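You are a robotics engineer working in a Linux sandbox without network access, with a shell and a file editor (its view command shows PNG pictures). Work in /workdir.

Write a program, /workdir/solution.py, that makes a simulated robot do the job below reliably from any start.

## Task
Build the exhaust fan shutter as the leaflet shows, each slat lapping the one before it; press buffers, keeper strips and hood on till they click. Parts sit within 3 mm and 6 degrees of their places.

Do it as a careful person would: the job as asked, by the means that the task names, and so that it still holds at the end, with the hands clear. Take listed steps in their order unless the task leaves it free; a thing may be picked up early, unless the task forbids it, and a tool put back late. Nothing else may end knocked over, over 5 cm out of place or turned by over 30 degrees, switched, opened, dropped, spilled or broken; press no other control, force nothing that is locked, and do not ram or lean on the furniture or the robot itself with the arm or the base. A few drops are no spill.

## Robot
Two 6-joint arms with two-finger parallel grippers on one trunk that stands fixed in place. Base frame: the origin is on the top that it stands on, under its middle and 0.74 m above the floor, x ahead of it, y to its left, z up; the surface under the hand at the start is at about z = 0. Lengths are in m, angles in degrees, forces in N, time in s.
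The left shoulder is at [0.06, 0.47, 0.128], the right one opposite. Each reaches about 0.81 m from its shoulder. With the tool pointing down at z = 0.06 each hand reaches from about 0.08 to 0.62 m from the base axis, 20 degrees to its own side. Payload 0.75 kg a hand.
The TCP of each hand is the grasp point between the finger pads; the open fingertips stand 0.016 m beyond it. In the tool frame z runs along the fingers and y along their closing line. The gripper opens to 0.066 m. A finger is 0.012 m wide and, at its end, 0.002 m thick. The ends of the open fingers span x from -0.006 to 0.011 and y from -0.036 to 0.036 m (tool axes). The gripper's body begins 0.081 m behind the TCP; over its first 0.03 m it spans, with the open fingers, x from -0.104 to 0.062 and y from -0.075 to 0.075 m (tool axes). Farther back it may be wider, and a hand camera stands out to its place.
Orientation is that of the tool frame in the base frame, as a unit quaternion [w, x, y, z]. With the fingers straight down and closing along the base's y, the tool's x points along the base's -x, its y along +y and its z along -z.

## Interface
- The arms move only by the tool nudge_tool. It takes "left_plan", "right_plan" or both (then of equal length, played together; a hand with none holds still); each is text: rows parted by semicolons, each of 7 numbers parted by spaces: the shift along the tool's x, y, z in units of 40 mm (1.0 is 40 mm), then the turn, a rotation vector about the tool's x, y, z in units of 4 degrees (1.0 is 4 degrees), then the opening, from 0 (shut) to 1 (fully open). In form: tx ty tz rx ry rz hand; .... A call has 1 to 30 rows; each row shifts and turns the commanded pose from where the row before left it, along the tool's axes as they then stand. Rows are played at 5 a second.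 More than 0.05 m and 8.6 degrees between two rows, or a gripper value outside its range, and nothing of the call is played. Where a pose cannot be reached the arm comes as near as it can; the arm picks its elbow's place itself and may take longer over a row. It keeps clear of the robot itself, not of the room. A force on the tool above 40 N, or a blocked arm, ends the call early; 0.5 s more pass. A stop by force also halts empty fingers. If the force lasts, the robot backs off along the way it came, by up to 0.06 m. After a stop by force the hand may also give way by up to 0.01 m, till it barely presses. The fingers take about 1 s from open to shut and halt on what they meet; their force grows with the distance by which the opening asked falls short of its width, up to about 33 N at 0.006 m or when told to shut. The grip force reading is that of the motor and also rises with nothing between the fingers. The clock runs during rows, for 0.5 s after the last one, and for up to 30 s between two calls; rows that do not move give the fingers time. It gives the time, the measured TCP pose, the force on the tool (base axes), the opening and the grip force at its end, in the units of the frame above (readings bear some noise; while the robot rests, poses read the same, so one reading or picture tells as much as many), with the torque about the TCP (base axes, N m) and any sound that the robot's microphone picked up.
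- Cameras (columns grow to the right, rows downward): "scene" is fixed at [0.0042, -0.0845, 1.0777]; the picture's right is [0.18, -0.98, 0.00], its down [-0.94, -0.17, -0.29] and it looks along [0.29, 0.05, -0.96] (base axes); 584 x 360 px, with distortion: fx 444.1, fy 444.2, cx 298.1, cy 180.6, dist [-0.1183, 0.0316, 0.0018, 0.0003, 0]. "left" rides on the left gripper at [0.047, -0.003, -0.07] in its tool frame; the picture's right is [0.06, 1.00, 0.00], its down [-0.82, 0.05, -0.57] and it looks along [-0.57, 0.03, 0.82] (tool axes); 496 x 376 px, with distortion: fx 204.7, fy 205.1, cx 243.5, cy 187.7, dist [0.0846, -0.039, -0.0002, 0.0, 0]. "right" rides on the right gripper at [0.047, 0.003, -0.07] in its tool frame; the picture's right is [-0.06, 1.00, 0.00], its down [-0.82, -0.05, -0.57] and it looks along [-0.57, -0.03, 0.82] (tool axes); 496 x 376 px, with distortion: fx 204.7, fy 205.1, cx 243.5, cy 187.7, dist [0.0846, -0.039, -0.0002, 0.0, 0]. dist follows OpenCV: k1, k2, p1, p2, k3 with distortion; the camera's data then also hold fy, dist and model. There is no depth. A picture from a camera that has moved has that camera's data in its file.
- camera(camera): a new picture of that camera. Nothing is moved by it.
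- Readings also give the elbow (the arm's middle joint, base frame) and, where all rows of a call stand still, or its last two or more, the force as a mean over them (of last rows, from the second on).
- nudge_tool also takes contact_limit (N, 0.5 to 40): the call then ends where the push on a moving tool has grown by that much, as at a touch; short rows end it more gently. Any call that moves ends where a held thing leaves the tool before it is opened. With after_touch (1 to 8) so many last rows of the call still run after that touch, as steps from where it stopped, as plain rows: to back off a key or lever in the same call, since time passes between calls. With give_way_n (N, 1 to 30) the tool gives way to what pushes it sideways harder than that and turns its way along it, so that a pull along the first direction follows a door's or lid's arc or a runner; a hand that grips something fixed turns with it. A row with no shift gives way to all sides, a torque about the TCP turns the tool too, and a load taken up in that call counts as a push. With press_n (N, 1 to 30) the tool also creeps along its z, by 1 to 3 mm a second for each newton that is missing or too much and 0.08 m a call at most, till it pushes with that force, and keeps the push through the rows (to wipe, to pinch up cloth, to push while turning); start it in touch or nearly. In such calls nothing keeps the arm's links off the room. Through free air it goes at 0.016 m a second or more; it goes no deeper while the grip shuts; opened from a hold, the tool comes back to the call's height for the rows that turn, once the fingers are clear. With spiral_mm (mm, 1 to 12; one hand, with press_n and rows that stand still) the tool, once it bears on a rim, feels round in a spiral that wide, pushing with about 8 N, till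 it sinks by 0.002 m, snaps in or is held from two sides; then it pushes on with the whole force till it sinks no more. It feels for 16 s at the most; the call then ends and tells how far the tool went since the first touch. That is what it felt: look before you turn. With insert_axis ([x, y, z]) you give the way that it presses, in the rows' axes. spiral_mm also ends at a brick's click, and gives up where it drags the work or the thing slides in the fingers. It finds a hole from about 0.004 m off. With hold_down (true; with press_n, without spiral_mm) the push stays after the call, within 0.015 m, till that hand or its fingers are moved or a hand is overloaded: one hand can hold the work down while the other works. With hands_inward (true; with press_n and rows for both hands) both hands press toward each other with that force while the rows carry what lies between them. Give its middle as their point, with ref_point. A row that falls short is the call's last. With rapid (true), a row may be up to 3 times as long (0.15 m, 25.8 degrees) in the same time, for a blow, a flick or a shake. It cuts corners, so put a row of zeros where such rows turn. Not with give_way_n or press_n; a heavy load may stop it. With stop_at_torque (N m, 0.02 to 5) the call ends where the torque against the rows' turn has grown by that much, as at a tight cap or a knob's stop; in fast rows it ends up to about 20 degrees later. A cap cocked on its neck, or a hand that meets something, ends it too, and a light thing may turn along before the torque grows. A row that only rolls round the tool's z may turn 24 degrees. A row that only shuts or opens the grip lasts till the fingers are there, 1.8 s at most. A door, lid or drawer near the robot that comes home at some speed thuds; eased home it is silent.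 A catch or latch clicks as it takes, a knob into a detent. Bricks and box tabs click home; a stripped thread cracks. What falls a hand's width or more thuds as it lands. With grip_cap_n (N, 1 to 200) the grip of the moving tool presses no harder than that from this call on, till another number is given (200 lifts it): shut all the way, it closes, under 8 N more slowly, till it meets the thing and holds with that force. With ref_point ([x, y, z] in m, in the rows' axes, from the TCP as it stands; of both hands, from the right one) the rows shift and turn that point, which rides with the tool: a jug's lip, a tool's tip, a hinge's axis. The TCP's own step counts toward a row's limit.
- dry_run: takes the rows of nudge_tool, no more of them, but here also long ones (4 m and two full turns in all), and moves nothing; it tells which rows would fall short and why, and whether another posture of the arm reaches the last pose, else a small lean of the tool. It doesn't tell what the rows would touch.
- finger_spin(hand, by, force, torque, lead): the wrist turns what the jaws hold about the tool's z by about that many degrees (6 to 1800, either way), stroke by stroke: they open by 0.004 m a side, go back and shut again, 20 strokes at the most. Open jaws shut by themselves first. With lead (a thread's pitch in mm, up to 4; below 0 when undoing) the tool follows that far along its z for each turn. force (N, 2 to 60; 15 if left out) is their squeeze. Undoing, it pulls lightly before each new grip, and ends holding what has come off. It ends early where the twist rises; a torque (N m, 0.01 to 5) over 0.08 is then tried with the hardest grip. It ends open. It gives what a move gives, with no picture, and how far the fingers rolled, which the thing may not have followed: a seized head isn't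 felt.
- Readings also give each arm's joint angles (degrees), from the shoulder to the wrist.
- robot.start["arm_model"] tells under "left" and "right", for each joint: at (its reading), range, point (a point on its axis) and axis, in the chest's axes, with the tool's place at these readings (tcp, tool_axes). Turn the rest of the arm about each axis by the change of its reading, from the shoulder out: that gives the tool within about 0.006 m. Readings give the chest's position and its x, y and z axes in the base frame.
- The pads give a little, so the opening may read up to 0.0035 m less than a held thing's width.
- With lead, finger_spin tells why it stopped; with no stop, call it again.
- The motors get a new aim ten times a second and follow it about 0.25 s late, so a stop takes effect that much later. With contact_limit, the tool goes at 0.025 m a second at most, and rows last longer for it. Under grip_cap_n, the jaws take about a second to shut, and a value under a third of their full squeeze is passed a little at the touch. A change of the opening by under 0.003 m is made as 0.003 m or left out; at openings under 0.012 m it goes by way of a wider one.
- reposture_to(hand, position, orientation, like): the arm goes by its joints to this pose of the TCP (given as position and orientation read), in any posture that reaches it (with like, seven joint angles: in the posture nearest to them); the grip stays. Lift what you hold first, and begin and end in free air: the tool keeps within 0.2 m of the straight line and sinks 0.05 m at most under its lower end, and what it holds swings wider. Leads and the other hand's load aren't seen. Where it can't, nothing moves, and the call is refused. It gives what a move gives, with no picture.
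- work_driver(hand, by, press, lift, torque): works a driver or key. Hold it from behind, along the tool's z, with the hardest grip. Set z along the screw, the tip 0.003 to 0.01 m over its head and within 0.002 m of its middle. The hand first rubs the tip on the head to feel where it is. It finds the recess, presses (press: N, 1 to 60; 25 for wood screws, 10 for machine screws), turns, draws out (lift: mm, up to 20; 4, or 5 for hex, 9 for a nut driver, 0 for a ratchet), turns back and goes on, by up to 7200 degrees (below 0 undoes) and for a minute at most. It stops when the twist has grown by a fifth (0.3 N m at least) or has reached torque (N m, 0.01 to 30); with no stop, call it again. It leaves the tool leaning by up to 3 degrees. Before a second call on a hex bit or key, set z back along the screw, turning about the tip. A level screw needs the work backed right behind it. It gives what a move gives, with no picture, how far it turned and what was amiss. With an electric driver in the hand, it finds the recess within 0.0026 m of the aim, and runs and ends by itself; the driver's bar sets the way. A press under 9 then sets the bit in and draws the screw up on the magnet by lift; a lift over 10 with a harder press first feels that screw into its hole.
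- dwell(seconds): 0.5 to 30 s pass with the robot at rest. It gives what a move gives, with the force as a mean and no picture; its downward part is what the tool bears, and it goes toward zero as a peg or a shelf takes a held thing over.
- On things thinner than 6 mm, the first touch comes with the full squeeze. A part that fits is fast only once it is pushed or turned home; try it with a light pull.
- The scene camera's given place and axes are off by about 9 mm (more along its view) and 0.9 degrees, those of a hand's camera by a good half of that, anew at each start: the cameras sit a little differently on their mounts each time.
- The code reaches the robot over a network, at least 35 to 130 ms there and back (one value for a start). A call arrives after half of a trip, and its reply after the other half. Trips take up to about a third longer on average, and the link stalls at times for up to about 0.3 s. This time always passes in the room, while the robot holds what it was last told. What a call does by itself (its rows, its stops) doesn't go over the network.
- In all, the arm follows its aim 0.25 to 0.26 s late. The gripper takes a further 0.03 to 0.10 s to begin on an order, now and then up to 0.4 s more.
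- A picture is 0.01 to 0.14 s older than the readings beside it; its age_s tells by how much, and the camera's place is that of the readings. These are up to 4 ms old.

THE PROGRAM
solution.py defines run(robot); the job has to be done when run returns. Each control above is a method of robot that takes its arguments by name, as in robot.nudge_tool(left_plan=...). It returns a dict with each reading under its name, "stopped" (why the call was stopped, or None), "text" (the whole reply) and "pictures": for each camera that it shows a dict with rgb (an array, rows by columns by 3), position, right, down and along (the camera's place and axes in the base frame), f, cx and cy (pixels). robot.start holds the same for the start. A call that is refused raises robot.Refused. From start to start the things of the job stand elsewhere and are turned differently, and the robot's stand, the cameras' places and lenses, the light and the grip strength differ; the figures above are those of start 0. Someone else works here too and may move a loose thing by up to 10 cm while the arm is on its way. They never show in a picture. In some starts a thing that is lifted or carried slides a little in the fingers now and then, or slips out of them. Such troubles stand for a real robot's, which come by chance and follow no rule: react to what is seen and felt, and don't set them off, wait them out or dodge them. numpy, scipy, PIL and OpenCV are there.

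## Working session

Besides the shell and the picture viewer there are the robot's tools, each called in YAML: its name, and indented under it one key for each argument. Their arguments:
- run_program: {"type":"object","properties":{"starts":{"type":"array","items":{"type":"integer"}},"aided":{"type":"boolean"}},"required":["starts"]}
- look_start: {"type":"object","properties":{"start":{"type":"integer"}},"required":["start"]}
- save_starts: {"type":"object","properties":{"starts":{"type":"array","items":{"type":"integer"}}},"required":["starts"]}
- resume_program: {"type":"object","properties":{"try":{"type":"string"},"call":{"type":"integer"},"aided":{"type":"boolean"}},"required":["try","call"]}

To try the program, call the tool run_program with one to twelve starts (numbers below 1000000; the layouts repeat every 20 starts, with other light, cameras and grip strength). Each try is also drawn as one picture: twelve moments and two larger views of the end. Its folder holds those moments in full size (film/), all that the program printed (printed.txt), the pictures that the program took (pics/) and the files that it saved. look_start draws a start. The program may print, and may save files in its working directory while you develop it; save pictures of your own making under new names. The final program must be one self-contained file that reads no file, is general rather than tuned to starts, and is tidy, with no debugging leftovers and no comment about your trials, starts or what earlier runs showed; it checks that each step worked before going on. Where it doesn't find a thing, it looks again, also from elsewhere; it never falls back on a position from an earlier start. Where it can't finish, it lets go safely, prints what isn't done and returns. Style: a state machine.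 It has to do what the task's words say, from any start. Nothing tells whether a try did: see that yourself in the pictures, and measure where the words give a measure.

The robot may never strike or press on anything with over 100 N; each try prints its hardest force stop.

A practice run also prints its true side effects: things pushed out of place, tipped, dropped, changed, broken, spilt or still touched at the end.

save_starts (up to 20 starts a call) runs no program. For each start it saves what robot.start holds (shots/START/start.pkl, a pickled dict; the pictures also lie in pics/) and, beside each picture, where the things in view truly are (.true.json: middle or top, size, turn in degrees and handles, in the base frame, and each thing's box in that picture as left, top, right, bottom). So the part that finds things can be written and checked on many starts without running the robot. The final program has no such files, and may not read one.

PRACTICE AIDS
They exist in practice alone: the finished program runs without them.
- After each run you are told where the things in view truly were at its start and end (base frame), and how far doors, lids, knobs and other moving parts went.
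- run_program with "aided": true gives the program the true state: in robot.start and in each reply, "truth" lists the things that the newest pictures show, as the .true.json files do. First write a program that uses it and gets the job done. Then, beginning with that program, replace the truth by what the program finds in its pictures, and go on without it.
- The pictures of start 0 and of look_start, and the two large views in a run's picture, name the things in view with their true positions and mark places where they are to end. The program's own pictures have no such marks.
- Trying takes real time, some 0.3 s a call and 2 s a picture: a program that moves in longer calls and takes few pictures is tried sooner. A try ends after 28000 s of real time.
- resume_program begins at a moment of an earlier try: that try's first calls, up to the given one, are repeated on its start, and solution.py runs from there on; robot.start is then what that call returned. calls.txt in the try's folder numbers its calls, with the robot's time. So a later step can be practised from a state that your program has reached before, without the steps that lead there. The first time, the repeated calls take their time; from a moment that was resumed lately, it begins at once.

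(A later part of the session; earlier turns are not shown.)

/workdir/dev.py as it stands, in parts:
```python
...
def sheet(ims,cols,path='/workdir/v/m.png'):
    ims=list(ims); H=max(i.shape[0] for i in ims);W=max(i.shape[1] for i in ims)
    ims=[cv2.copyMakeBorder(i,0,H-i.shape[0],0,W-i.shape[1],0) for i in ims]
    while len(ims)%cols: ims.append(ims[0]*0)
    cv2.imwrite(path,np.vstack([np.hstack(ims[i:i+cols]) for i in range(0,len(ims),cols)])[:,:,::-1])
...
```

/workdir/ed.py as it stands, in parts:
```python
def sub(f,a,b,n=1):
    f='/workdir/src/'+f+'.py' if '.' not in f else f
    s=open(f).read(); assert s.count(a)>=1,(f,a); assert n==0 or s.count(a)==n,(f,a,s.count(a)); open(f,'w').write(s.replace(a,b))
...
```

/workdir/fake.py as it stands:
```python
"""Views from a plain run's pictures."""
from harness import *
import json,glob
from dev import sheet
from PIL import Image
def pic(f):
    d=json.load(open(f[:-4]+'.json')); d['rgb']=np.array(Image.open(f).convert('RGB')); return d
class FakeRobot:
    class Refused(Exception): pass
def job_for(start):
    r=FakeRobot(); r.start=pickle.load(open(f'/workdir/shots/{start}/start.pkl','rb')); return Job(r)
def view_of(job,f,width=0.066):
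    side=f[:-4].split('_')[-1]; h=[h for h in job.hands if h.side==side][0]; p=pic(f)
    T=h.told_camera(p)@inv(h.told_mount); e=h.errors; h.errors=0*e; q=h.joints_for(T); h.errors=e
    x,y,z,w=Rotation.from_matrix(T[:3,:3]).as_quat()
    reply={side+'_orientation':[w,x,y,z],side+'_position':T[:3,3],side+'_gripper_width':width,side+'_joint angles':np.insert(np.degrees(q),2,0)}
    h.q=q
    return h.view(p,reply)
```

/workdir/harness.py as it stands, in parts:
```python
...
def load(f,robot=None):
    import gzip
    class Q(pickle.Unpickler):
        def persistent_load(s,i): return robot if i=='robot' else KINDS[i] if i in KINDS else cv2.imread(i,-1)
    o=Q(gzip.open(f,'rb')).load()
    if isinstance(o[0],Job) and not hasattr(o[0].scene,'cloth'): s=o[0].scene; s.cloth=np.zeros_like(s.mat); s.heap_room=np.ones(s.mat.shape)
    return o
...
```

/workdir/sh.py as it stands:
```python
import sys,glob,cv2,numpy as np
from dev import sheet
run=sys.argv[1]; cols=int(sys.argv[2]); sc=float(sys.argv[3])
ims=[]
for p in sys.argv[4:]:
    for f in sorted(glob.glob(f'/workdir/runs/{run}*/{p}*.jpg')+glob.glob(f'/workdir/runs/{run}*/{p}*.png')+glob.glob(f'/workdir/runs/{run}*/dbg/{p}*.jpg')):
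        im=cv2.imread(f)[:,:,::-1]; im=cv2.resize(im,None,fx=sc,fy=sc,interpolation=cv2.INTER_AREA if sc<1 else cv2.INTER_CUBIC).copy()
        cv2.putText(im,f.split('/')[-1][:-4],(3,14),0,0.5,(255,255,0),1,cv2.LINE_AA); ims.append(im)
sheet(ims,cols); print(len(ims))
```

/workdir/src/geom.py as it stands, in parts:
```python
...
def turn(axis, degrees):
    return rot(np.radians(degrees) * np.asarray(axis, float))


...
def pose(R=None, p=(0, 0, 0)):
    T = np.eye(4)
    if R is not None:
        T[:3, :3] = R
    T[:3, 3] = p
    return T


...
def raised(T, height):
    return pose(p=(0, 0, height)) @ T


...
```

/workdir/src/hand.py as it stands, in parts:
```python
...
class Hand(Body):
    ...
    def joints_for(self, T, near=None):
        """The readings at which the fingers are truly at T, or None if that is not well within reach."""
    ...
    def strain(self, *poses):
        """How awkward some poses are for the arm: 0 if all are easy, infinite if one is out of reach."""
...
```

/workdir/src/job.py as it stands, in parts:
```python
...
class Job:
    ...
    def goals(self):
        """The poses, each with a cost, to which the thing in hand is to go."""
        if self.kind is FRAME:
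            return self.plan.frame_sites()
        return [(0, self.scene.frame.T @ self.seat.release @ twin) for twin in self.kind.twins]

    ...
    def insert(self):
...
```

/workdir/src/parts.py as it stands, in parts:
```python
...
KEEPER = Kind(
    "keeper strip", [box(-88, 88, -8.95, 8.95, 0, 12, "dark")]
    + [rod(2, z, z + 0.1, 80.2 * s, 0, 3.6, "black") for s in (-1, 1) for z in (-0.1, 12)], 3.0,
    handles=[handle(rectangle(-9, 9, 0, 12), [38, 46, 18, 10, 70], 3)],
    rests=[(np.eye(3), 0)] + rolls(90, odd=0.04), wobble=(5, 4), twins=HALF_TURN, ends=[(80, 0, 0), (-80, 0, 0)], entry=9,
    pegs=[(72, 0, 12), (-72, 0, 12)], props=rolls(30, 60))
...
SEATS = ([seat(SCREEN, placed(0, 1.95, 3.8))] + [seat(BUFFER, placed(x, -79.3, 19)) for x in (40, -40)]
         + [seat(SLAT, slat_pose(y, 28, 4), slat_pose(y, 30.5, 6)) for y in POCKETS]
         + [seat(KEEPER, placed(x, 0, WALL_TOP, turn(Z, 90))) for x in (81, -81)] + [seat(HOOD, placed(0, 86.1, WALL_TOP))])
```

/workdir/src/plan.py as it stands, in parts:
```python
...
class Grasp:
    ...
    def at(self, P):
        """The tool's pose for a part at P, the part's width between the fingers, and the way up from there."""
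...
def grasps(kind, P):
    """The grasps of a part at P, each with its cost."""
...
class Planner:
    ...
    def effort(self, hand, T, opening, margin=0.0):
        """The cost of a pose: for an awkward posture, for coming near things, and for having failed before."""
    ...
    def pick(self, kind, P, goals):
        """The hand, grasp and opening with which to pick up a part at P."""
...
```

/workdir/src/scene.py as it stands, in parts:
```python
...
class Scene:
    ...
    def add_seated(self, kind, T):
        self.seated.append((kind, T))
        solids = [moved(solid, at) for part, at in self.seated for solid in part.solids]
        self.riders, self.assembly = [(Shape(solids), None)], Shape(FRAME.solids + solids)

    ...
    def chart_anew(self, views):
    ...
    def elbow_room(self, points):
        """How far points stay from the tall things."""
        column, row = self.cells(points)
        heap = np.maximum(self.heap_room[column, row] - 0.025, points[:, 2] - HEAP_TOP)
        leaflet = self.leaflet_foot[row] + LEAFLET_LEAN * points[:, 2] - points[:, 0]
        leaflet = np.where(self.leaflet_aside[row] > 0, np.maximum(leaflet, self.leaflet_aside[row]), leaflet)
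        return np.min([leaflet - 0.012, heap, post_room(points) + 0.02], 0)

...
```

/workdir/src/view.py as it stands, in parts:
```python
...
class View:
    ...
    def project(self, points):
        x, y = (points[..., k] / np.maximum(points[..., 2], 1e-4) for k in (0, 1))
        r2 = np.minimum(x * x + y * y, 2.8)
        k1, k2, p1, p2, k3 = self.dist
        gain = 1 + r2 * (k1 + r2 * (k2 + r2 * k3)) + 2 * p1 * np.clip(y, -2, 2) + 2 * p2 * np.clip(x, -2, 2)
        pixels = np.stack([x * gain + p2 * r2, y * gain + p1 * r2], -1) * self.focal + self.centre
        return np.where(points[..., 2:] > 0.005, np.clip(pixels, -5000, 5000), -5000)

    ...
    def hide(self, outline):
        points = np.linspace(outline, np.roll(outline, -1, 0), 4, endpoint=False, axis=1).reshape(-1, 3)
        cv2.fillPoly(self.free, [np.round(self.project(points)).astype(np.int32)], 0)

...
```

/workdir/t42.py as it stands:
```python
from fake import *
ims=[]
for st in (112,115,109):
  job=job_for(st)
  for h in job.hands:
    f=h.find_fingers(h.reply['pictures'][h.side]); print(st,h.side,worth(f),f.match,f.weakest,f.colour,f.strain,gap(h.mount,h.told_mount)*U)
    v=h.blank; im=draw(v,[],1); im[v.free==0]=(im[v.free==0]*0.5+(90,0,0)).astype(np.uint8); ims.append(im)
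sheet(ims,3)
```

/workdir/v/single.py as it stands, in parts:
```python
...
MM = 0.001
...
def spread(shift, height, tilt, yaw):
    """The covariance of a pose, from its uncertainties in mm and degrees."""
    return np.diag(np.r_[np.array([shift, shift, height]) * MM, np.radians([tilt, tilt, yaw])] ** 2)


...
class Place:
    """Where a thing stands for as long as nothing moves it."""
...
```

View /workdir/v/m.png

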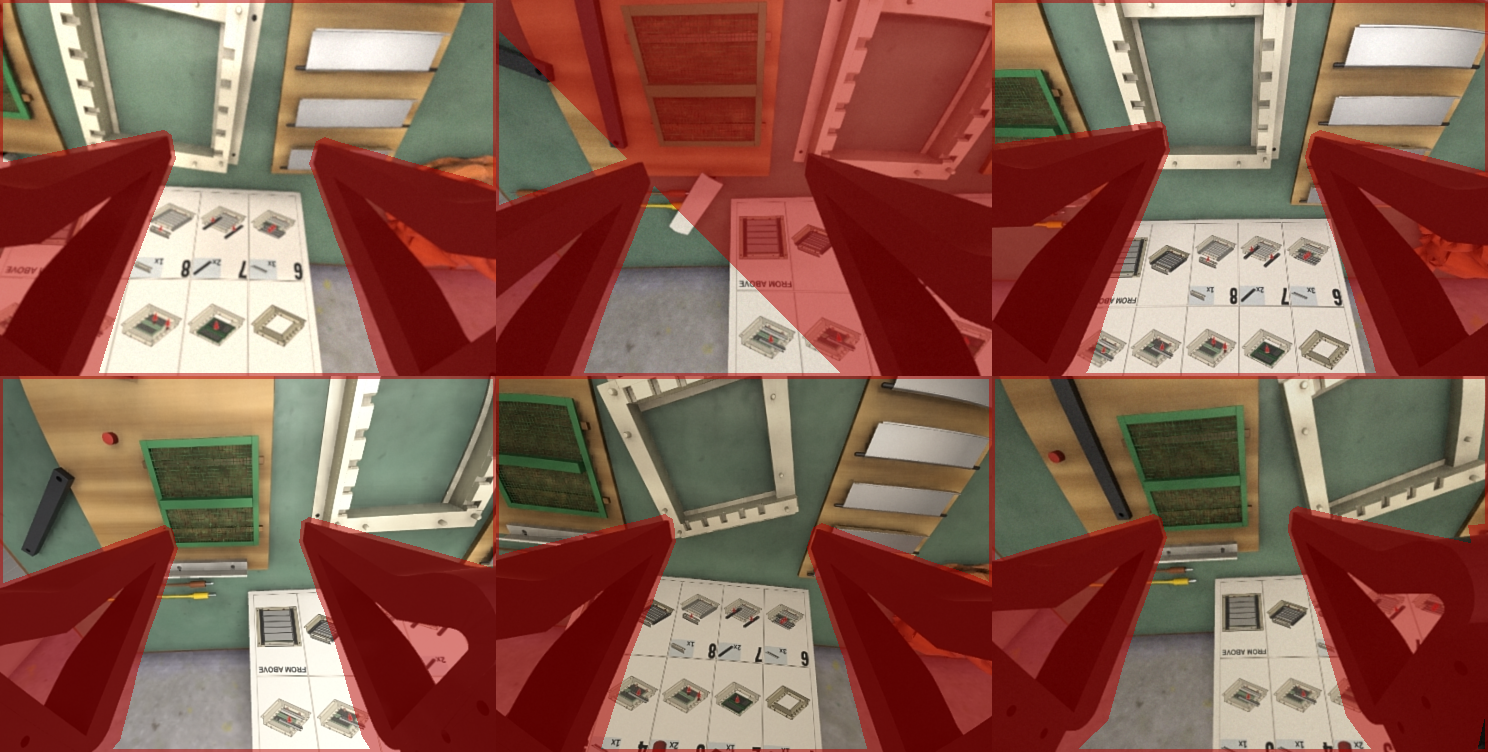

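```bash
cd /workdir && cat ed.py && python - <<'E'
from ed import *
sub('view',"""        cv2.fillPoly(self.free, [np.round(self.project(points)).astype(np.int32)], 0)""","""        points[:, 2] = np.maximum(points[:, 2], 6 * MM)
        cv2.fillPoly(self.free, [np.round(self.project(points)).astype(np.int32)], 0)""")
E
python t42.py >/dev/null; cp v/m.png v/m1.png; cat > t43.py <<'E'
from fake import *
job=job_for(109); s=job.scene; s.mat[:]=1
s.frame=Place(pose(turn(Z,180),(0.265,0.046,0)),spread(1,1,1,1))
for _ in range(9): s.add_seated(SEATS[_].kind,SEATS[_].T)
job.kind=KEEPER
P=pose(turn(Z,50),(0.25,-0.42,0))
try: print(job.plan.pick(KEEPER,P,job.goals()))
except Trouble as e: print(e)
h=job.hands[1]
for c,g in grasps(KEEPER,P):
    if g.lean in(0,20,-20):
        T,w,up=g.at(P); print(g.way,g.offset,g.lean,T[:3,3],h.strain(T),h.strain(raised(T,.06)),job.plan.effort(h,T,w+.013), None if h.joints_for(T) is None else np.degrees(h.joints_for(T)))
E
python t43.py; tail -60 runs/035_start109/calls.txt | tr '\n' ';'; ls runs/035_start109/pics/*.png | tail -12
```

```text
def sub(f,a,b,n=1):
    f='/workdir/src/'+f+'.py' if '.' not in f else f
    s=open(f).read(); assert s.count(a)>=1,(f,a); assert n==0 or s.count(a)==n,(f,a,s.count(a)); open(f,'w').write(s.replace(a,b))
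def span(f,a,b,new):
    f='/workdir/src/'+f+'.py'; s=open(f).read(); i=s.index(a); j=s.index(b,i+1); open(f,'w').write(s[:i]+new+s[j:])
   pick right 1.32 1 0.038 -10 0 0 0.013
(<src.hand.Hand object at 0x7f712b215590>, <src.plan.Grasp object at 0x7f712b215e50>, 0.013)
1 0.038 0 [ 0.27 -0.39  0.02] inf inf inf [ 19.69  -8.33 144.     0.02  44.28 149.62]
1 0.038 20 [ 0.27 -0.4   0.02] inf inf inf [  6.86 -17.05 155.97  28.66  29.25 113.1 ]
1 0.038 -20 [ 0.28 -0.39  0.02] 0.5268761775348779 0.4422782948972472 0.5268761775348779 [ 27.02   4.09 131.43  -8.59  63.22 162.12]
1 0.046 0 [ 0.28 -0.39  0.02] inf inf inf [ 20.69  -7.1  142.67   0.02  44.39 150.62]
1 0.046 20 [ 0.27 -0.39  0.02] inf inf inf [  8.68 -15.8  154.9   28.28  28.53 115.1 ]
1 0.046 -20 [ 0.28 -0.38  0.02] 0.5439883346010724 0.4633933196222452 0.5439883346010724 [ 27.62   5.21 129.87  -8.34  63.72 162.51]
1 0.018000000000000002 0 [ 0.26 -0.41  0.02] inf inf inf [ 16.91 -11.44 147.22   0.03  44.18 146.84]
1 0.018000000000000002 20 [ 0.26 -0.41  0.02] inf inf inf None
1 0.018000000000000002 -20 [ 0.26 -0.41  0.02] 0.47930494994395806 0.38357969188212004 0.47930494994395806 [ 25.38   1.28 135.23  -9.27  62.06 161.02]
1 0.01 0 [ 0.25 -0.42  0.02] inf inf inf [ 15.67 -12.71 148.46   0.03  44.21 145.6 ]
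1 0.01 20 [ 0.25 -0.42  0.02] inf inf inf None
1 0.01 -20 [ 0.26 -0.41  0.02] 0.45810774832583967 0.3574423272504507 0.45810774832583967 [ 24.66   0.15 136.72  -9.56  61.64 160.54]
1 0.07 0 [ 0.29 -0.37  0.02] 0.1428300172586986 0.14311172142666104 0.1428300172586986 [ 23.35  -3.49 138.51   0.02  44.93 153.29]
1 0.07 20 [ 0.29 -0.37  0.02] inf inf inf [ 13.45 -12.09 151.47  26.87  26.84 120.77]
1 0.07 -20 [ 0.3  -0.37  0.02] 0.589792638693152 0.5198552398347767 0.589792638693152 [ 29.26   8.54 125.06  -7.65  65.34 163.57]
-1 0.038 0 [ 0.23 -0.45  0.02] inf inf inf [  8.03 -19.14 154.13  -0.05  45.04 -41.98]
-1 0.038 20 [ 0.23 -0.44  0.02] inf 0 inf [ 20.32  -5.15 144.03 -11.4   59.22 -22.32]
-1 0.038 -20 [ 0.22 -0.45  0.02] inf inf inf None
-1 0.046 0 [ 0.22 -0.45  0.02] inf inf inf None
-1 0.046 20 [ 0.23 -0.45  0.02] inf inf inf [ 19.3   -6.32 145.37 -11.8   58.91 -23.04]
-1 0.046 -20 [ 0.22 -0.46  0.02] inf inf inf None
-1 0.018000000000000002 0 [ 0.24 -0.43  0.02] inf inf inf [ 12.17 -15.88 151.39  -0.05  44.53 -37.84]
-1 0.018000000000000002 20 [ 0.24 -0.43  0.02] 0 0 0.0 [ 22.62  -2.26 140.56 -10.49  60.08 -20.72]
-1 0.018000000000000002 -20 [ 0.24 -0.43  0.02] inf inf inf None
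-1 0.01 0 [ 0.25 -0.42  0.02] inf inf inf [ 13.64 -14.59 150.23  -0.05  44.4  -36.38]
-1 0.01 20 [ 0.25 -0.42  0.02] 0 0 0.0 [ 23.45  -1.12 139.13 -10.15  60.46 -20.15]
-1 0.01 -20 [ 0.24 -0.43  0.02] inf inf inf [ -4.59 -23.9  160.37  28.88  35.15 -77.22]
-1 0.07 0 [ 0.21 -0.47  0.02] inf inf inf None
-1 0.07 20 [ 0.21 -0.47  0.02] inf inf inf None
-1 0.07 -20 [ 0.2  -0.47  0.02] inf inf inf None
548 872.0 s camera;549 876.0 s nudge_tool;550 876.1 s camera;551 879.2 s nudge_tool;552 881.1 s nudge_tool;553 886.4 s nudge_tool;554 886.5 s camera;555 890.5 s nudge_tool;556 890.6 s camera;557 893.7 s nudge_tool;558 895.5 s nudge_tool;559 900.8 s nudge_tool;560 900.9 s camera;561 904.9 s nudge_tool;562 905.0 s camera;563 907.9 s nudge_tool;564 909.7 s nudge_tool;565 914.9 s nudge_tool;566 915.0 s camera;567 919.0 s nudge_tool;568 919.1 s camera;569 922.2 s nudge_tool;570 924.0 s nudge_tool;571 929.2 s nudge_tool;572 929.3 s camera;573 933.3 s nudge_tool;574 933.4 s camera;575 936.4 s nudge_tool;576 938.3 s nudge_tool;577 943.7 s nudge_tool;578 943.8 s camera;579 947.8 s nudge_tool;580 947.9 s camera;581 951.0 s nudge_tool;582 952.8 s nudge_tool;583 958.2 s nudge_tool;584 958.3 s camera;585 962.3 s nudge_tool;586 962.4 s camera;587 965.6 s nudge_tool;588 967.5 s nudge_tool;589 972.8 s nudge_tool;590 972.9 s camera;591 976.9 s nudge_tool;592 977.0 s camera;593 980.3 s nudge_tool;594 982.1 s nudge_tool;595 987.7 s nudge_tool;596 987.8 s camera;597 991.8 s nudge_tool;598 991.9 s camera;599 995.2 s nudge_tool;600 997.1 s nudge_tool;601 1002.5 s nudge_tool;602 1002.6 s camera;603 1006.6 s nudge_tool;604 1006.7 s camera;605 1010.0 s nudge_tool;606 1011.8 s nudge_tool;607 1014.5 s nudge_tool;runs/035_start109/pics/624_right.png
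runs/035_start109/pics/626_right.png
runs/035_start109/pics/630_right.png
runs/035_start109/pics/632_right.png
runs/035_start109/pics/637_right.png
runs/035_start109/pics/639_right.png
runs/035_start109/pics/643_right.png
runs/035_start109/pics/645_right.png
runs/035_start109/pics/649_right.png
runs/035_start109/pics/651_right.png
runs/035_start109/pics/655_right.png
runs/035_start109/pics/658_right.png
```

View /workdir/v/m1.png

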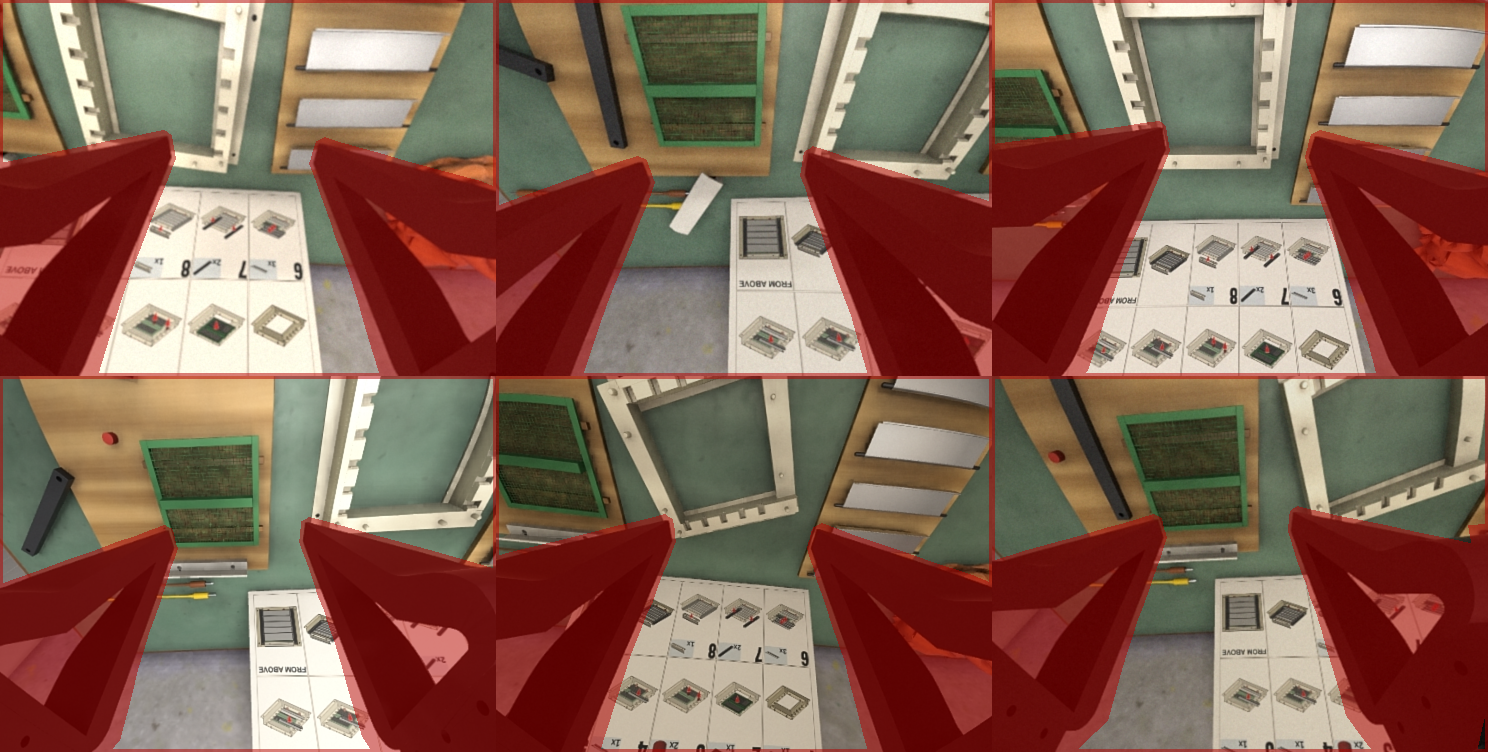

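```bash
cd /workdir && ls runs/035_start109/pics/*.png | tail -32 | sed 's#.*/##' | tr '\n' ' '; python sh.py 035_start109 3 1 pics/57 pics/58 pics/59 pics/655 pics/658; tail -n 3 runs/035_start109/pics/65[58]*.json
```

```text
531_right.png 533_right.png 543_right.png 545_right.png 554_right.png 562_right.png 569_right.png 579_right.png 588_right.png 590_right.png 593_right.png 595_right.png 599_right.png 601_right.png 605_right.png 607_right.png 611_right.png 614_right.png 618_right.png 620_right.png 624_right.png 626_right.png 630_right.png 632_right.png 637_right.png 639_right.png 643_right.png 645_right.png 649_right.png 651_right.png 655_right.png 658_right.png 8
==> runs/035_start109/pics/655_right.json <==
{"position": [0.173, -0.3803, 0.1744], "right": [-0.0259, 0.9455, -0.3245], "down": [0.8905, 0.1692, 0.4223], "along": [0.4542, -0.2781, -0.8464], "f": 204.7, "cx": 243.5, "cy": 187.7, "fy": 205.1, "dist": [0.0846, -0.039, -0.0002, 0.0, 0], "model": "radial", "age_s": 0.032}
==> runs/035_start109/pics/658_right.json <==
{"position": [0.2267, -0.3229, 0.198], "right": [0.6303, 0.6871, -0.3615], "down": [0.7695, -0.4913, 0.408], "along": [0.1027, -0.5353, -0.8384], "f": 204.7, "cx": 243.5, "cy": 187.7, "fy": 205.1, "dist": [0.0846, -0.039, -0.0002, 0.0, 0], "model": "radial", "age_s": 0.043}
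```

View /workdir/v/m.png

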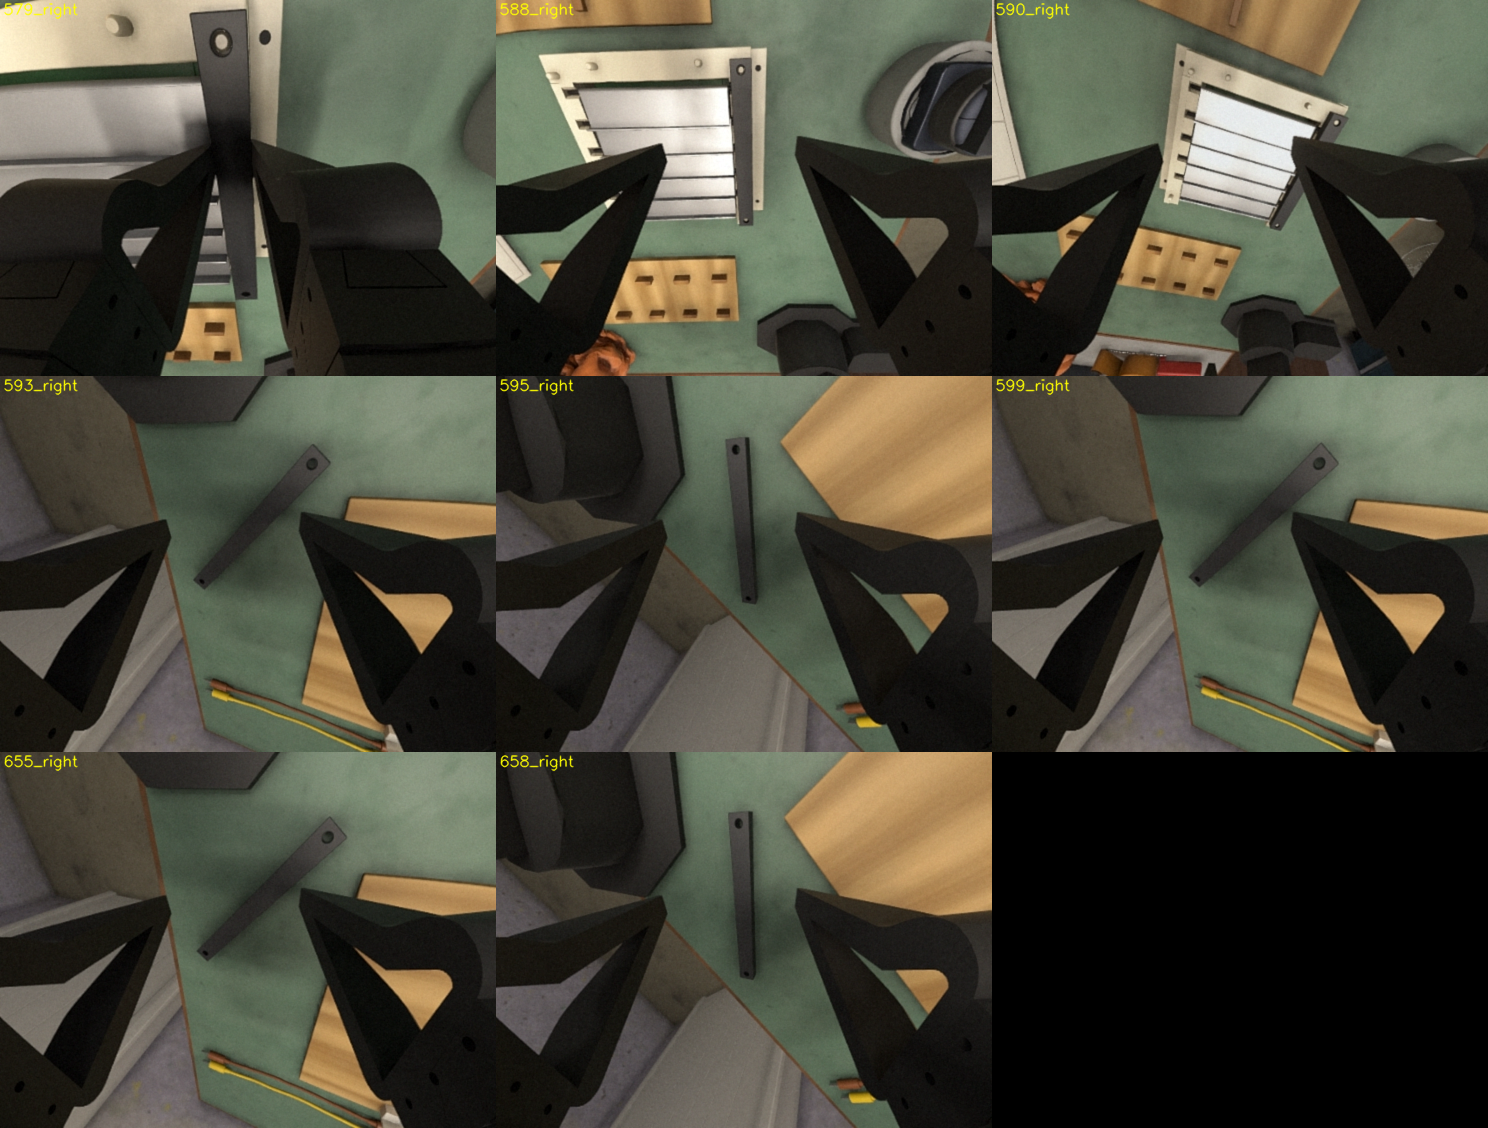

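```bash
cd /workdir && sed -i 's/turn(Z,50)/turn(Z,-40)/; s/if g.lean in(0,20,-20):/if g.offset>0.03:/; s/None if h.joints_for(T) is None else np.degrees(h.joints_for(T))/None if h.joints_for(T) is None else (np.degrees(h.joints_for(T)),round(h.foot_room(h.joints_for(T)),3)),round(post_room(apply(T,BODY_POINTS)).min(),3)/' t43.py && python t43.py; grep -n "POSTS\|post_room\|foot_room" src/*.py; python - <<'E'
import pickle
s=pickle.load(open('/workdir/shots/109/start.pkl','rb')); print(s['arm_model']['right']['range'])
E
```

```text
   pick right 0.917 1 0.046 -10 0 0 0.013
(<src.hand.Hand object at 0x7f190622d590>, <src.plan.Grasp object at 0x7f190653b750>, 0.013)
1 0.038 0 [ 0.28 -0.44  0.02] inf inf inf (array([   7.39,   -9.6 ,  145.35,   -0.06,   44.22, -132.62]), np.float64(0.046)) -0.012
1 0.038 10 [ 0.27 -0.44  0.02] inf inf inf (array([  15.43,  -13.35,  149.93,  -13.37,   38.44, -114.49]), np.float64(0.036)) -0.02
1 0.038 -10 [ 0.28 -0.44  0.02] inf 0 inf (array([   0.97,   -4.63,  140.33,    8.24,   52.14, -144.59]), np.float64(0.056)) -0.003
1 0.038 20 [ 0.27 -0.44  0.02] inf inf inf (array([ 25.1 , -14.81, 154.01, -31.65,  36.35, -89.94]), np.float64(0.019)) -0.023
1 0.038 -20 [ 0.28 -0.45  0.02] 0.1038476653834229 0 0.1038476653834229 (array([  -4.05,    1.37,  135.13,   13.29,   60.56, -152.39]), np.float64(0.066)) 0.011
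1 0.038 28 [ 0.27 -0.44  0.02] inf inf inf (array([ 33.65, -13.74, 156.71, -46.67,  38.34, -68.69]), np.float64(0.006)) -0.022
1 0.038 -28 [ 0.28 -0.45  0.02] 0.291438734925543 0.13940192892888686 0.291438734925543 (array([  -7.21,    6.61,  130.93,   15.96,   67.31, -156.7 ]), np.float64(0.073)) 0.024
1 0.046 0 [ 0.28 -0.45  0.02] inf inf inf (array([   5.88,   -8.61,  144.31,   -0.06,   44.27, -134.13]), np.float64(0.052)) -0.008
1 0.046 10 [ 0.28 -0.45  0.02] inf inf inf (array([  13.54,  -12.45,  149.07,  -13.15,   38.11, -116.52]), np.float64(0.039)) -0.018
1 0.046 -10 [ 0.28 -0.45  0.02] 0 0 0.0 (array([  -0.23,   -3.61,  139.12,    8.01,   52.44, -145.61]), np.float64(0.062)) 0.002
1 0.046 20 [ 0.28 -0.44  0.02] inf inf inf (array([ 22.79, -14.11, 153.36, -31.67,  35.51, -92.07]), np.float64(0.021)) -0.022
1 0.046 -20 [ 0.29 -0.45  0.02] 0.1322737271442137 0.0007475036050921161 0.1322737271442137 (array([  -5.01,    2.37,  133.78,   12.92,   61.03, -153.04]), np.float64(0.073)) 0.017
1 0.046 28 [ 0.28 -0.44  0.02] inf inf inf (array([ 31.06, -13.26, 156.26, -47.4 ,  37.18, -70.39]), np.float64(0.008)) -0.022
1 0.046 -28 [ 0.29 -0.45  0.02] 0.3106599480083639 0.16534954937037458 0.3106599480083639 (array([  -8.03,    7.59,  129.49,   15.53,   67.91, -157.15]), np.float64(0.08)) 0.031
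1 0.07 0 [ 0.3  -0.46  0.02] 0 0 0.0 (array([   1.77,   -5.58,  140.96,   -0.05,   44.59, -138.24]), np.float64(0.071)) 0.006
1 0.07 10 [ 0.3  -0.46  0.02] inf inf inf (array([   8.38,   -9.63,  146.24,  -12.43,   37.33, -122.17]), np.float64(0.051)) -0.008
1 0.07 -10 [ 0.3  -0.46  0.02] 0 0 0.0 (array([  -3.49,   -0.52,  135.33,    7.35,   53.45, -148.35]), np.float64(0.082)) 0.019
1 0.07 20 [ 0.3  -0.46  0.02] inf inf inf (array([ 16.43, -11.75, 151.11, -31.41,  33.24, -98.23]), np.float64(0.031)) -0.017
1 0.07 -20 [ 0.3  -0.47  0.02] 0.2088168588805042 0.09410940815325336 0.2088168588805042 (array([  -7.64,    5.41,  129.59,   11.87,   62.56, -154.8 ]), np.float64(0.093)) 0.035
1 0.07 28 [ 0.3  -0.46  0.02] inf inf inf (array([ 23.76, -11.48, 154.54, -49.2 ,  33.86, -75.34]), np.float64(0.016)) -0.02
1 0.07 -28 [ 0.31 -0.47  0.02] 0.36241942912669695 0.23514773021637983 0.36241942912669695 (array([ -10.28,   10.56,  125.  ,   14.33,   69.78, -158.34]), np.float64(0.099)) 0.05
-1 0.038 0 [ 0.22 -0.4   0.02] inf inf inf (array([ 23.56, -17.2 , 152.53,   0.05,  44.69,  63.48]), np.float64(0.001)) -0.021
-1 0.038 10 [ 0.23 -0.4   0.02] inf inf inf (array([ 13.94, -12.67, 149.29,  10.63,  49.82,  46.56]), np.float64(0.008)) -0.016
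-1 0.038 -10 [ 0.22 -0.4   0.02] inf inf inf None -0.023
-1 0.038 20 [ 0.23 -0.4   0.02] inf inf inf (array([  6.37,  -6.54, 145.63,  17.35,  56.29,  34.7 ]), np.float64(0.015)) -0.007
-1 0.038 -20 [ 0.22 -0.39  0.02] inf inf inf None -0.022
-1 0.038 28 [ 0.23 -0.4   0.02] 0 0 0.0 (array([  1.66,  -0.94, 142.49,  20.77,  61.79,  27.93]), np.float64(0.021)) 0.002
-1 0.038 -28 [ 0.22 -0.39  0.02] inf inf inf None -0.02
-1 0.046 0 [ 0.22 -0.39  0.02] inf inf inf None -0.022
-1 0.046 10 [ 0.22 -0.39  0.02] inf inf inf (array([ 15.85, -13.57, 150.14,  10.92,  49.62,  48.27]), np.float64(0.003)) -0.018
-1 0.046 -10 [ 0.22 -0.39  0.02] inf inf inf None -0.022
-1 0.046 20 [ 0.22 -0.4   0.02] inf inf inf (array([  7.91,  -7.48, 146.68,  17.89,  55.88,  35.81]), np.float64(0.01)) -0.011
-1 0.046 -20 [ 0.21 -0.39  0.02] inf inf inf None -0.02
-1 0.046 28 [ 0.22 -0.4   0.02] inf 0 inf (array([  2.95,  -1.86, 143.67,  21.43,  61.26,  28.67]), np.float64(0.015)) -0.003
-1 0.046 -28 [ 0.21 -0.39  0.02] inf inf inf None -0.02
-1 0.07 0 [ 0.2  -0.38  0.02] inf inf inf None -0.021
-1 0.07 10 [ 0.2  -0.38  0.02] inf inf inf None -0.023
-1 0.07 -10 [ 0.2  -0.38  0.02] inf inf inf None -0.017
-1 0.07 20 [ 0.2  -0.38  0.02] inf inf inf None -0.02
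-1 0.07 -20 [ 0.2  -0.37  0.02] inf inf inf None -0.02
-1 0.07 28 [ 0.2  -0.38  0.02] inf inf inf (array([  7.25,  -4.58, 147.01,  23.57,  59.67,  31.2 ]), np.float64(0.001)) -0.015
-1 0.07 -28 [ 0.19 -0.37  0.02] inf inf inf None -0.022
src/hand.py:12:POSTS = np.array([(0, 0, 0.105, 1.0), (0.06, 0.47, 0.108, 0.14), (0.06, -0.47, 0.108, 0.14)])
src/hand.py:36:def post_room(points):
src/hand.py:38:    level = np.linalg.norm(points[:, None, :2] - POSTS[:, :2], axis=2)
src/hand.py:39:    return (np.hypot(level, np.maximum(points[:, 2:] - POSTS[:, 3], 0)) - POSTS[:, 2]).min(1)
src/hand.py:106:        return q if allowed and (q[2] < 2 or self.foot_room(q) > 0) else None
src/hand.py:108:    def foot_room(self, q):
src/hand.py:127:            if q is None or post_room(apply(T, BODY_POINTS)).min() < 0:
src/hand.py:131:            elbow = ramp(degrees[2], 48, 30) if q[2] < 2 else 6 * ramp(self.foot_room(q), 0.014, 0)
src/plan.py:137:            room = min(self.scene.elbow_room(swept).min(), swept[:, 2].min() - floor, min(map(hand.foot_room, way)) + wanted + 2 * MM)
src/scene.py:89:        return np.min([leaflet - 0.012, heap, post_room(points) + 0.02], 0)
src/scene.py:142:        if np.any(lead.point[:2] < TABLE[0] + 0.045) or np.any(lead.point[:2] > TABLE[1] - 0.045) or post_room(lead.point[None])[0] < 0:
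[[-175.0, 175.0], [-104.0, 70.0], [0.0, 0.0], [2.0, 178.0], [-175.0, 175.0], [-105.0, 126.0], [-175.0, 175.0]]
```

```bash
cd /workdir && cat > t41.py <<'E'
from fake import *
ims=[]
for st in (109,115):
    job=job_for(st); fs=sorted(glob.glob(f'runs/035_start{st}/pics/0[0-2]*_[lr]*.png'))[2:12]
    vs=[view_of(job,f) for f in fs]
    job.scene.chart_anew(vs); s=job.scene
    room=s.elbow_room(np.insert(s.spots.reshape(-1,2),2,0.08,1)).reshape(s.mat.shape)
    ims+=[np.repeat((np.clip(l,0,1)*255).astype(np.uint8)[::-1,::-1,None],3,2) for l in (s.mat,s.paper,room*5+0.3*(room>0))]
ims+=[vs[k].rgb for k in (2,3,4)]
sheet(ims,3)
E
python t41.py
```

```text
(no output)
```

View /workdir/v/m.png

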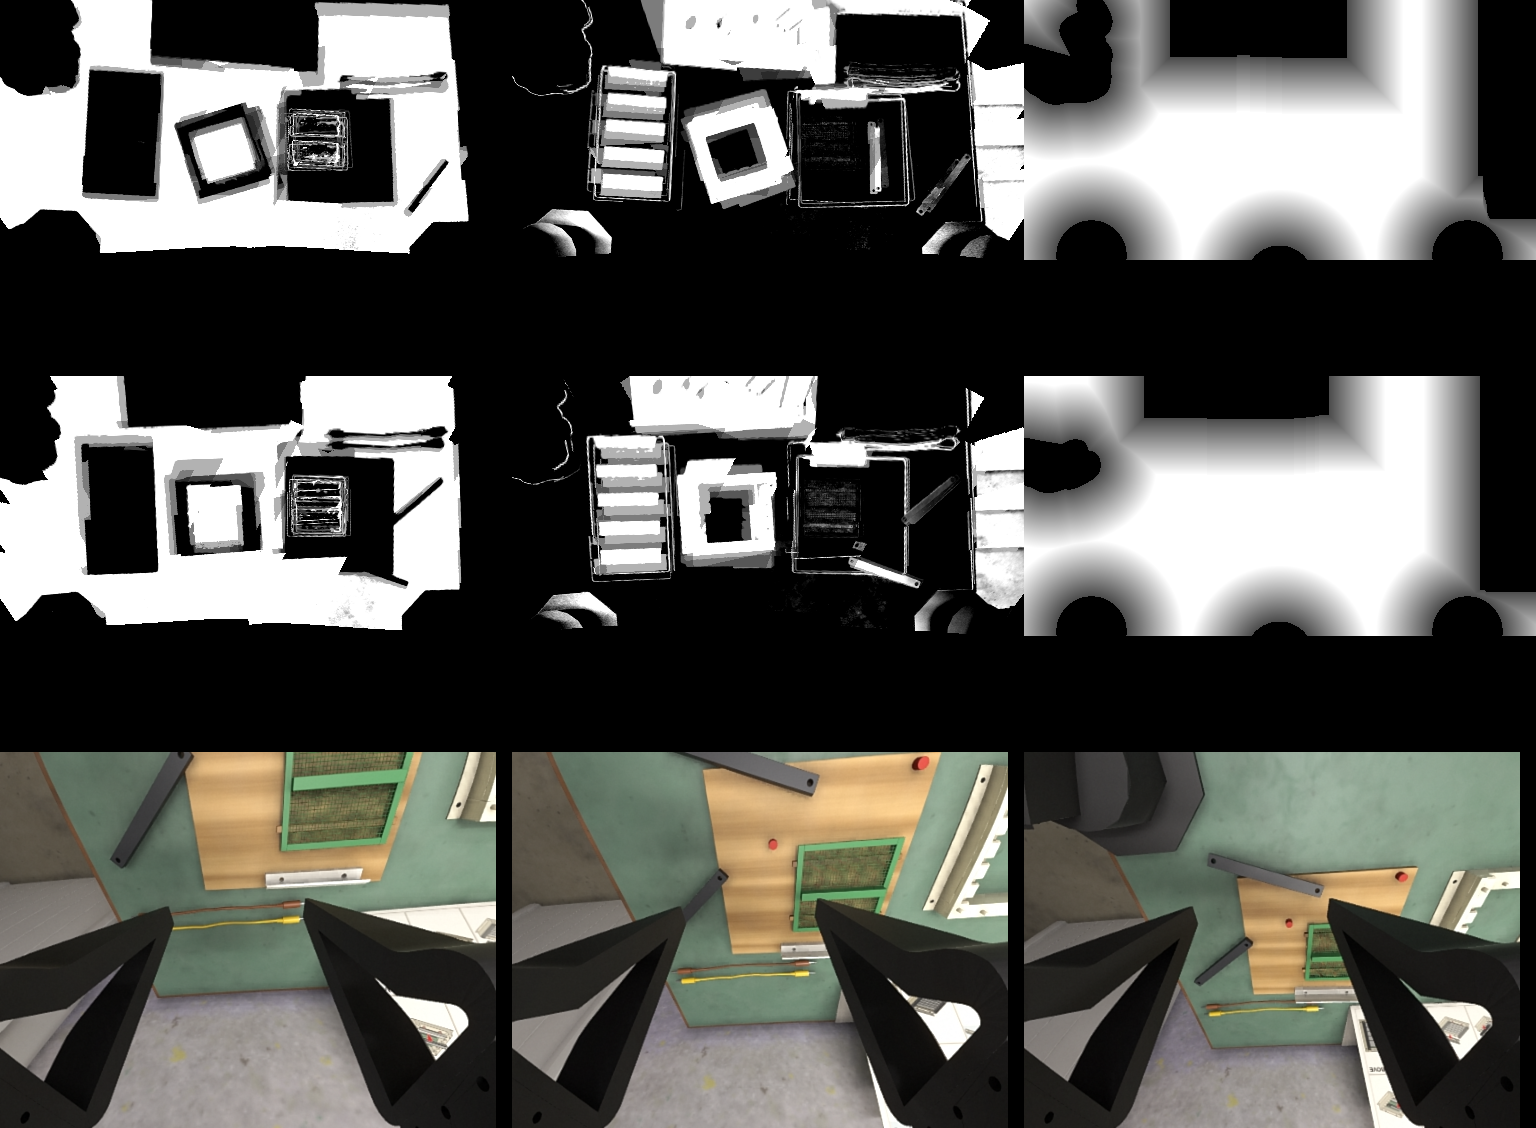

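```bash
cd /workdir && grep -n . runs/035_start115/printed.txt | head -20; ls runs/035_start115/pics/*.png | sed 's#.*/##' | tr '\n' ' ' | cut -c1500-; grep -n "stop\|left the" runs/035_start115/calls.txt | head
```

```text
1:keeper strip, insert: the right arm was stopped: stopped in row 13 (right hand): the held thing left the tool; the commanded pose is now the measured one
2:hood, pick: it does not sit in the fingers as it should
3:hood, insert: the right arm was stopped: stopped in row 22 (right hand): the held thing left the tool; the commanded pose is now the measured one
4:hood, pick: something is in the fingers' way
5:hood, pick: it is not where it was
6:frame, find: not found
7:frame, find: not found
8:frame, find: not found
9:frame, find: not found
10:frame, find: not found
11:frame, find: not found
12:frame, find: not found
13:Not done: hood
 517_left.png 520_left.png 529_left.png 536_left.png 542_left.png 547_left.png 549_left.png 554_right.png 556_right.png 558_right.png 568_right.png 574_right.png 576_right.png 578_right.png 587_right.png 589_right.png 598_right.png 610_right.png 619_right.png 621_right.png 624_right.png 626_right.png 629_right.png 641_right.png 644_right.png 649_right.png 660_right.png 666_right.png 674_right.png 684_right.png 699_left.png 701_left.png 705_right.png 707_right.png 709_right.png 728_right.png 738_left.png 740_left.png 742_left.png 744_left.png 747_left.png 756_left.png 758_left.png 760_left.png 762_left.png 765_left.png 767_left.png 771_left.png 773_left.png 775_left.png 777_left.png 779_left.png 782_right.png 784_right.png 786_right.png 788_right.png 790_right.png 792_right.png 794_right.png 797_right.png 799_right.png 801_right.png 804_left.png 806_left.png 808_left.png 810_left.png 812_left.png 816_left.png 818_left.png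 820_left.png 823_right.png 825_right.png 827_right.png 831_right.png 833_right.png 835_right.png 838_left.png 841_left.png 843_left.png 846_right.png 850_right.png 852_right.png 854_right.png 856_right.png 859_left.png 861_left.png 865_left.png 867_left.png 869_left.png 872_right.png 874_right.png 876_right.png 878_right.png 883_right.png 885_right.png 887_right.png 890_left.png 892_left.png 894_left.png 897_right.png 901_right.png 903_right.png 905_right.png 907_right.png 910_left.png 912_left.png 
```

View /workdir/runs/035_start115/film.png

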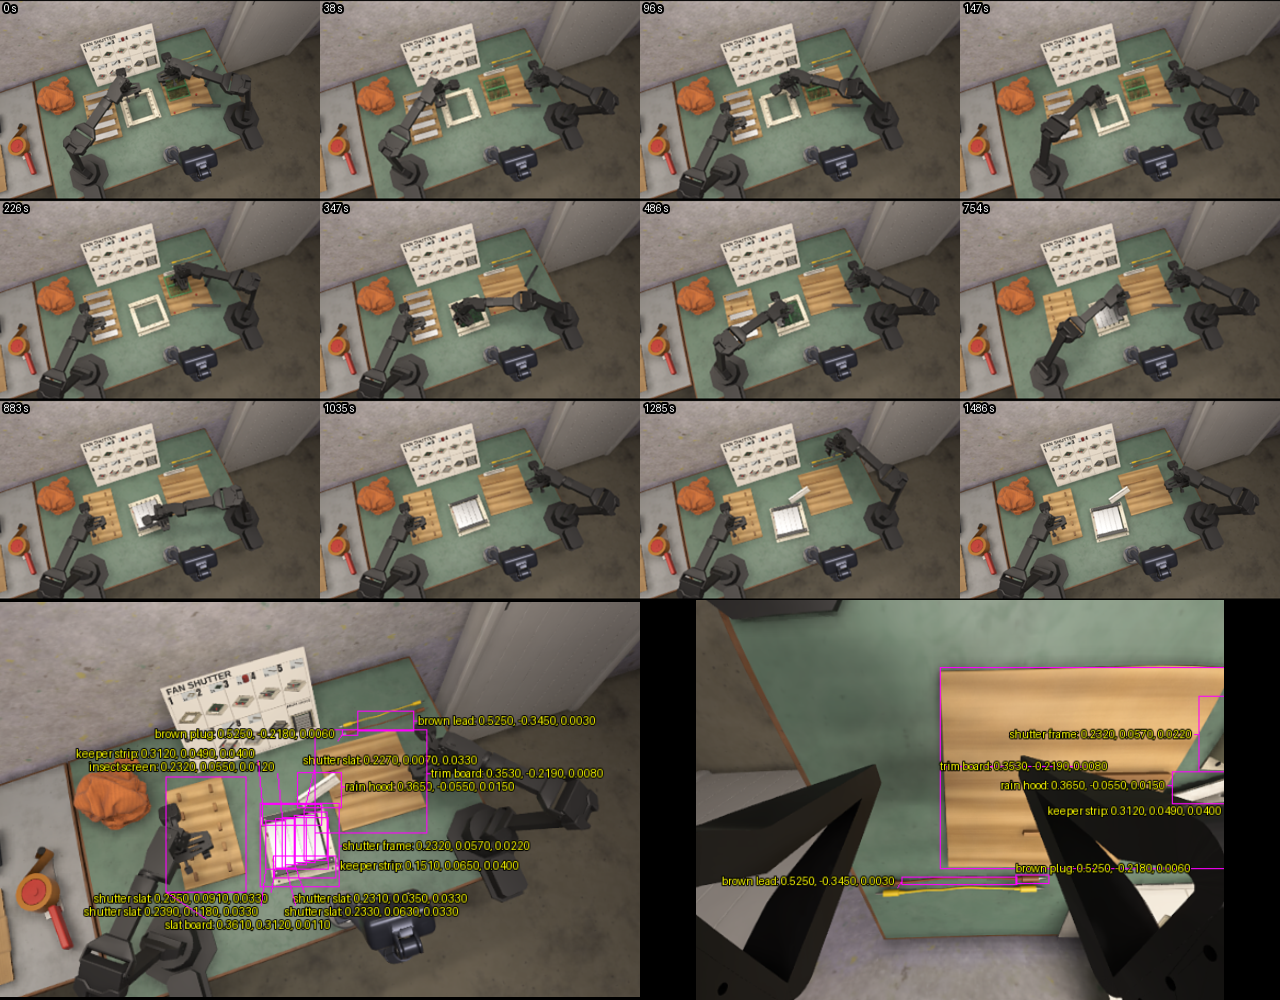

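```bash
cd /workdir && python sh.py 035_start115 4 0.8 pics/621 pics/624 pics/626 pics/629 pics/641 pics/644 pics/649 pics/660 pics/666 pics/674 pics/684 pics/699 pics/701 pics/705 pics/707 pics/709 pics/728 pics/738 pics/740 pics/742 pics/744 pics/747 pics/756 pics/758
```

```text
24
```

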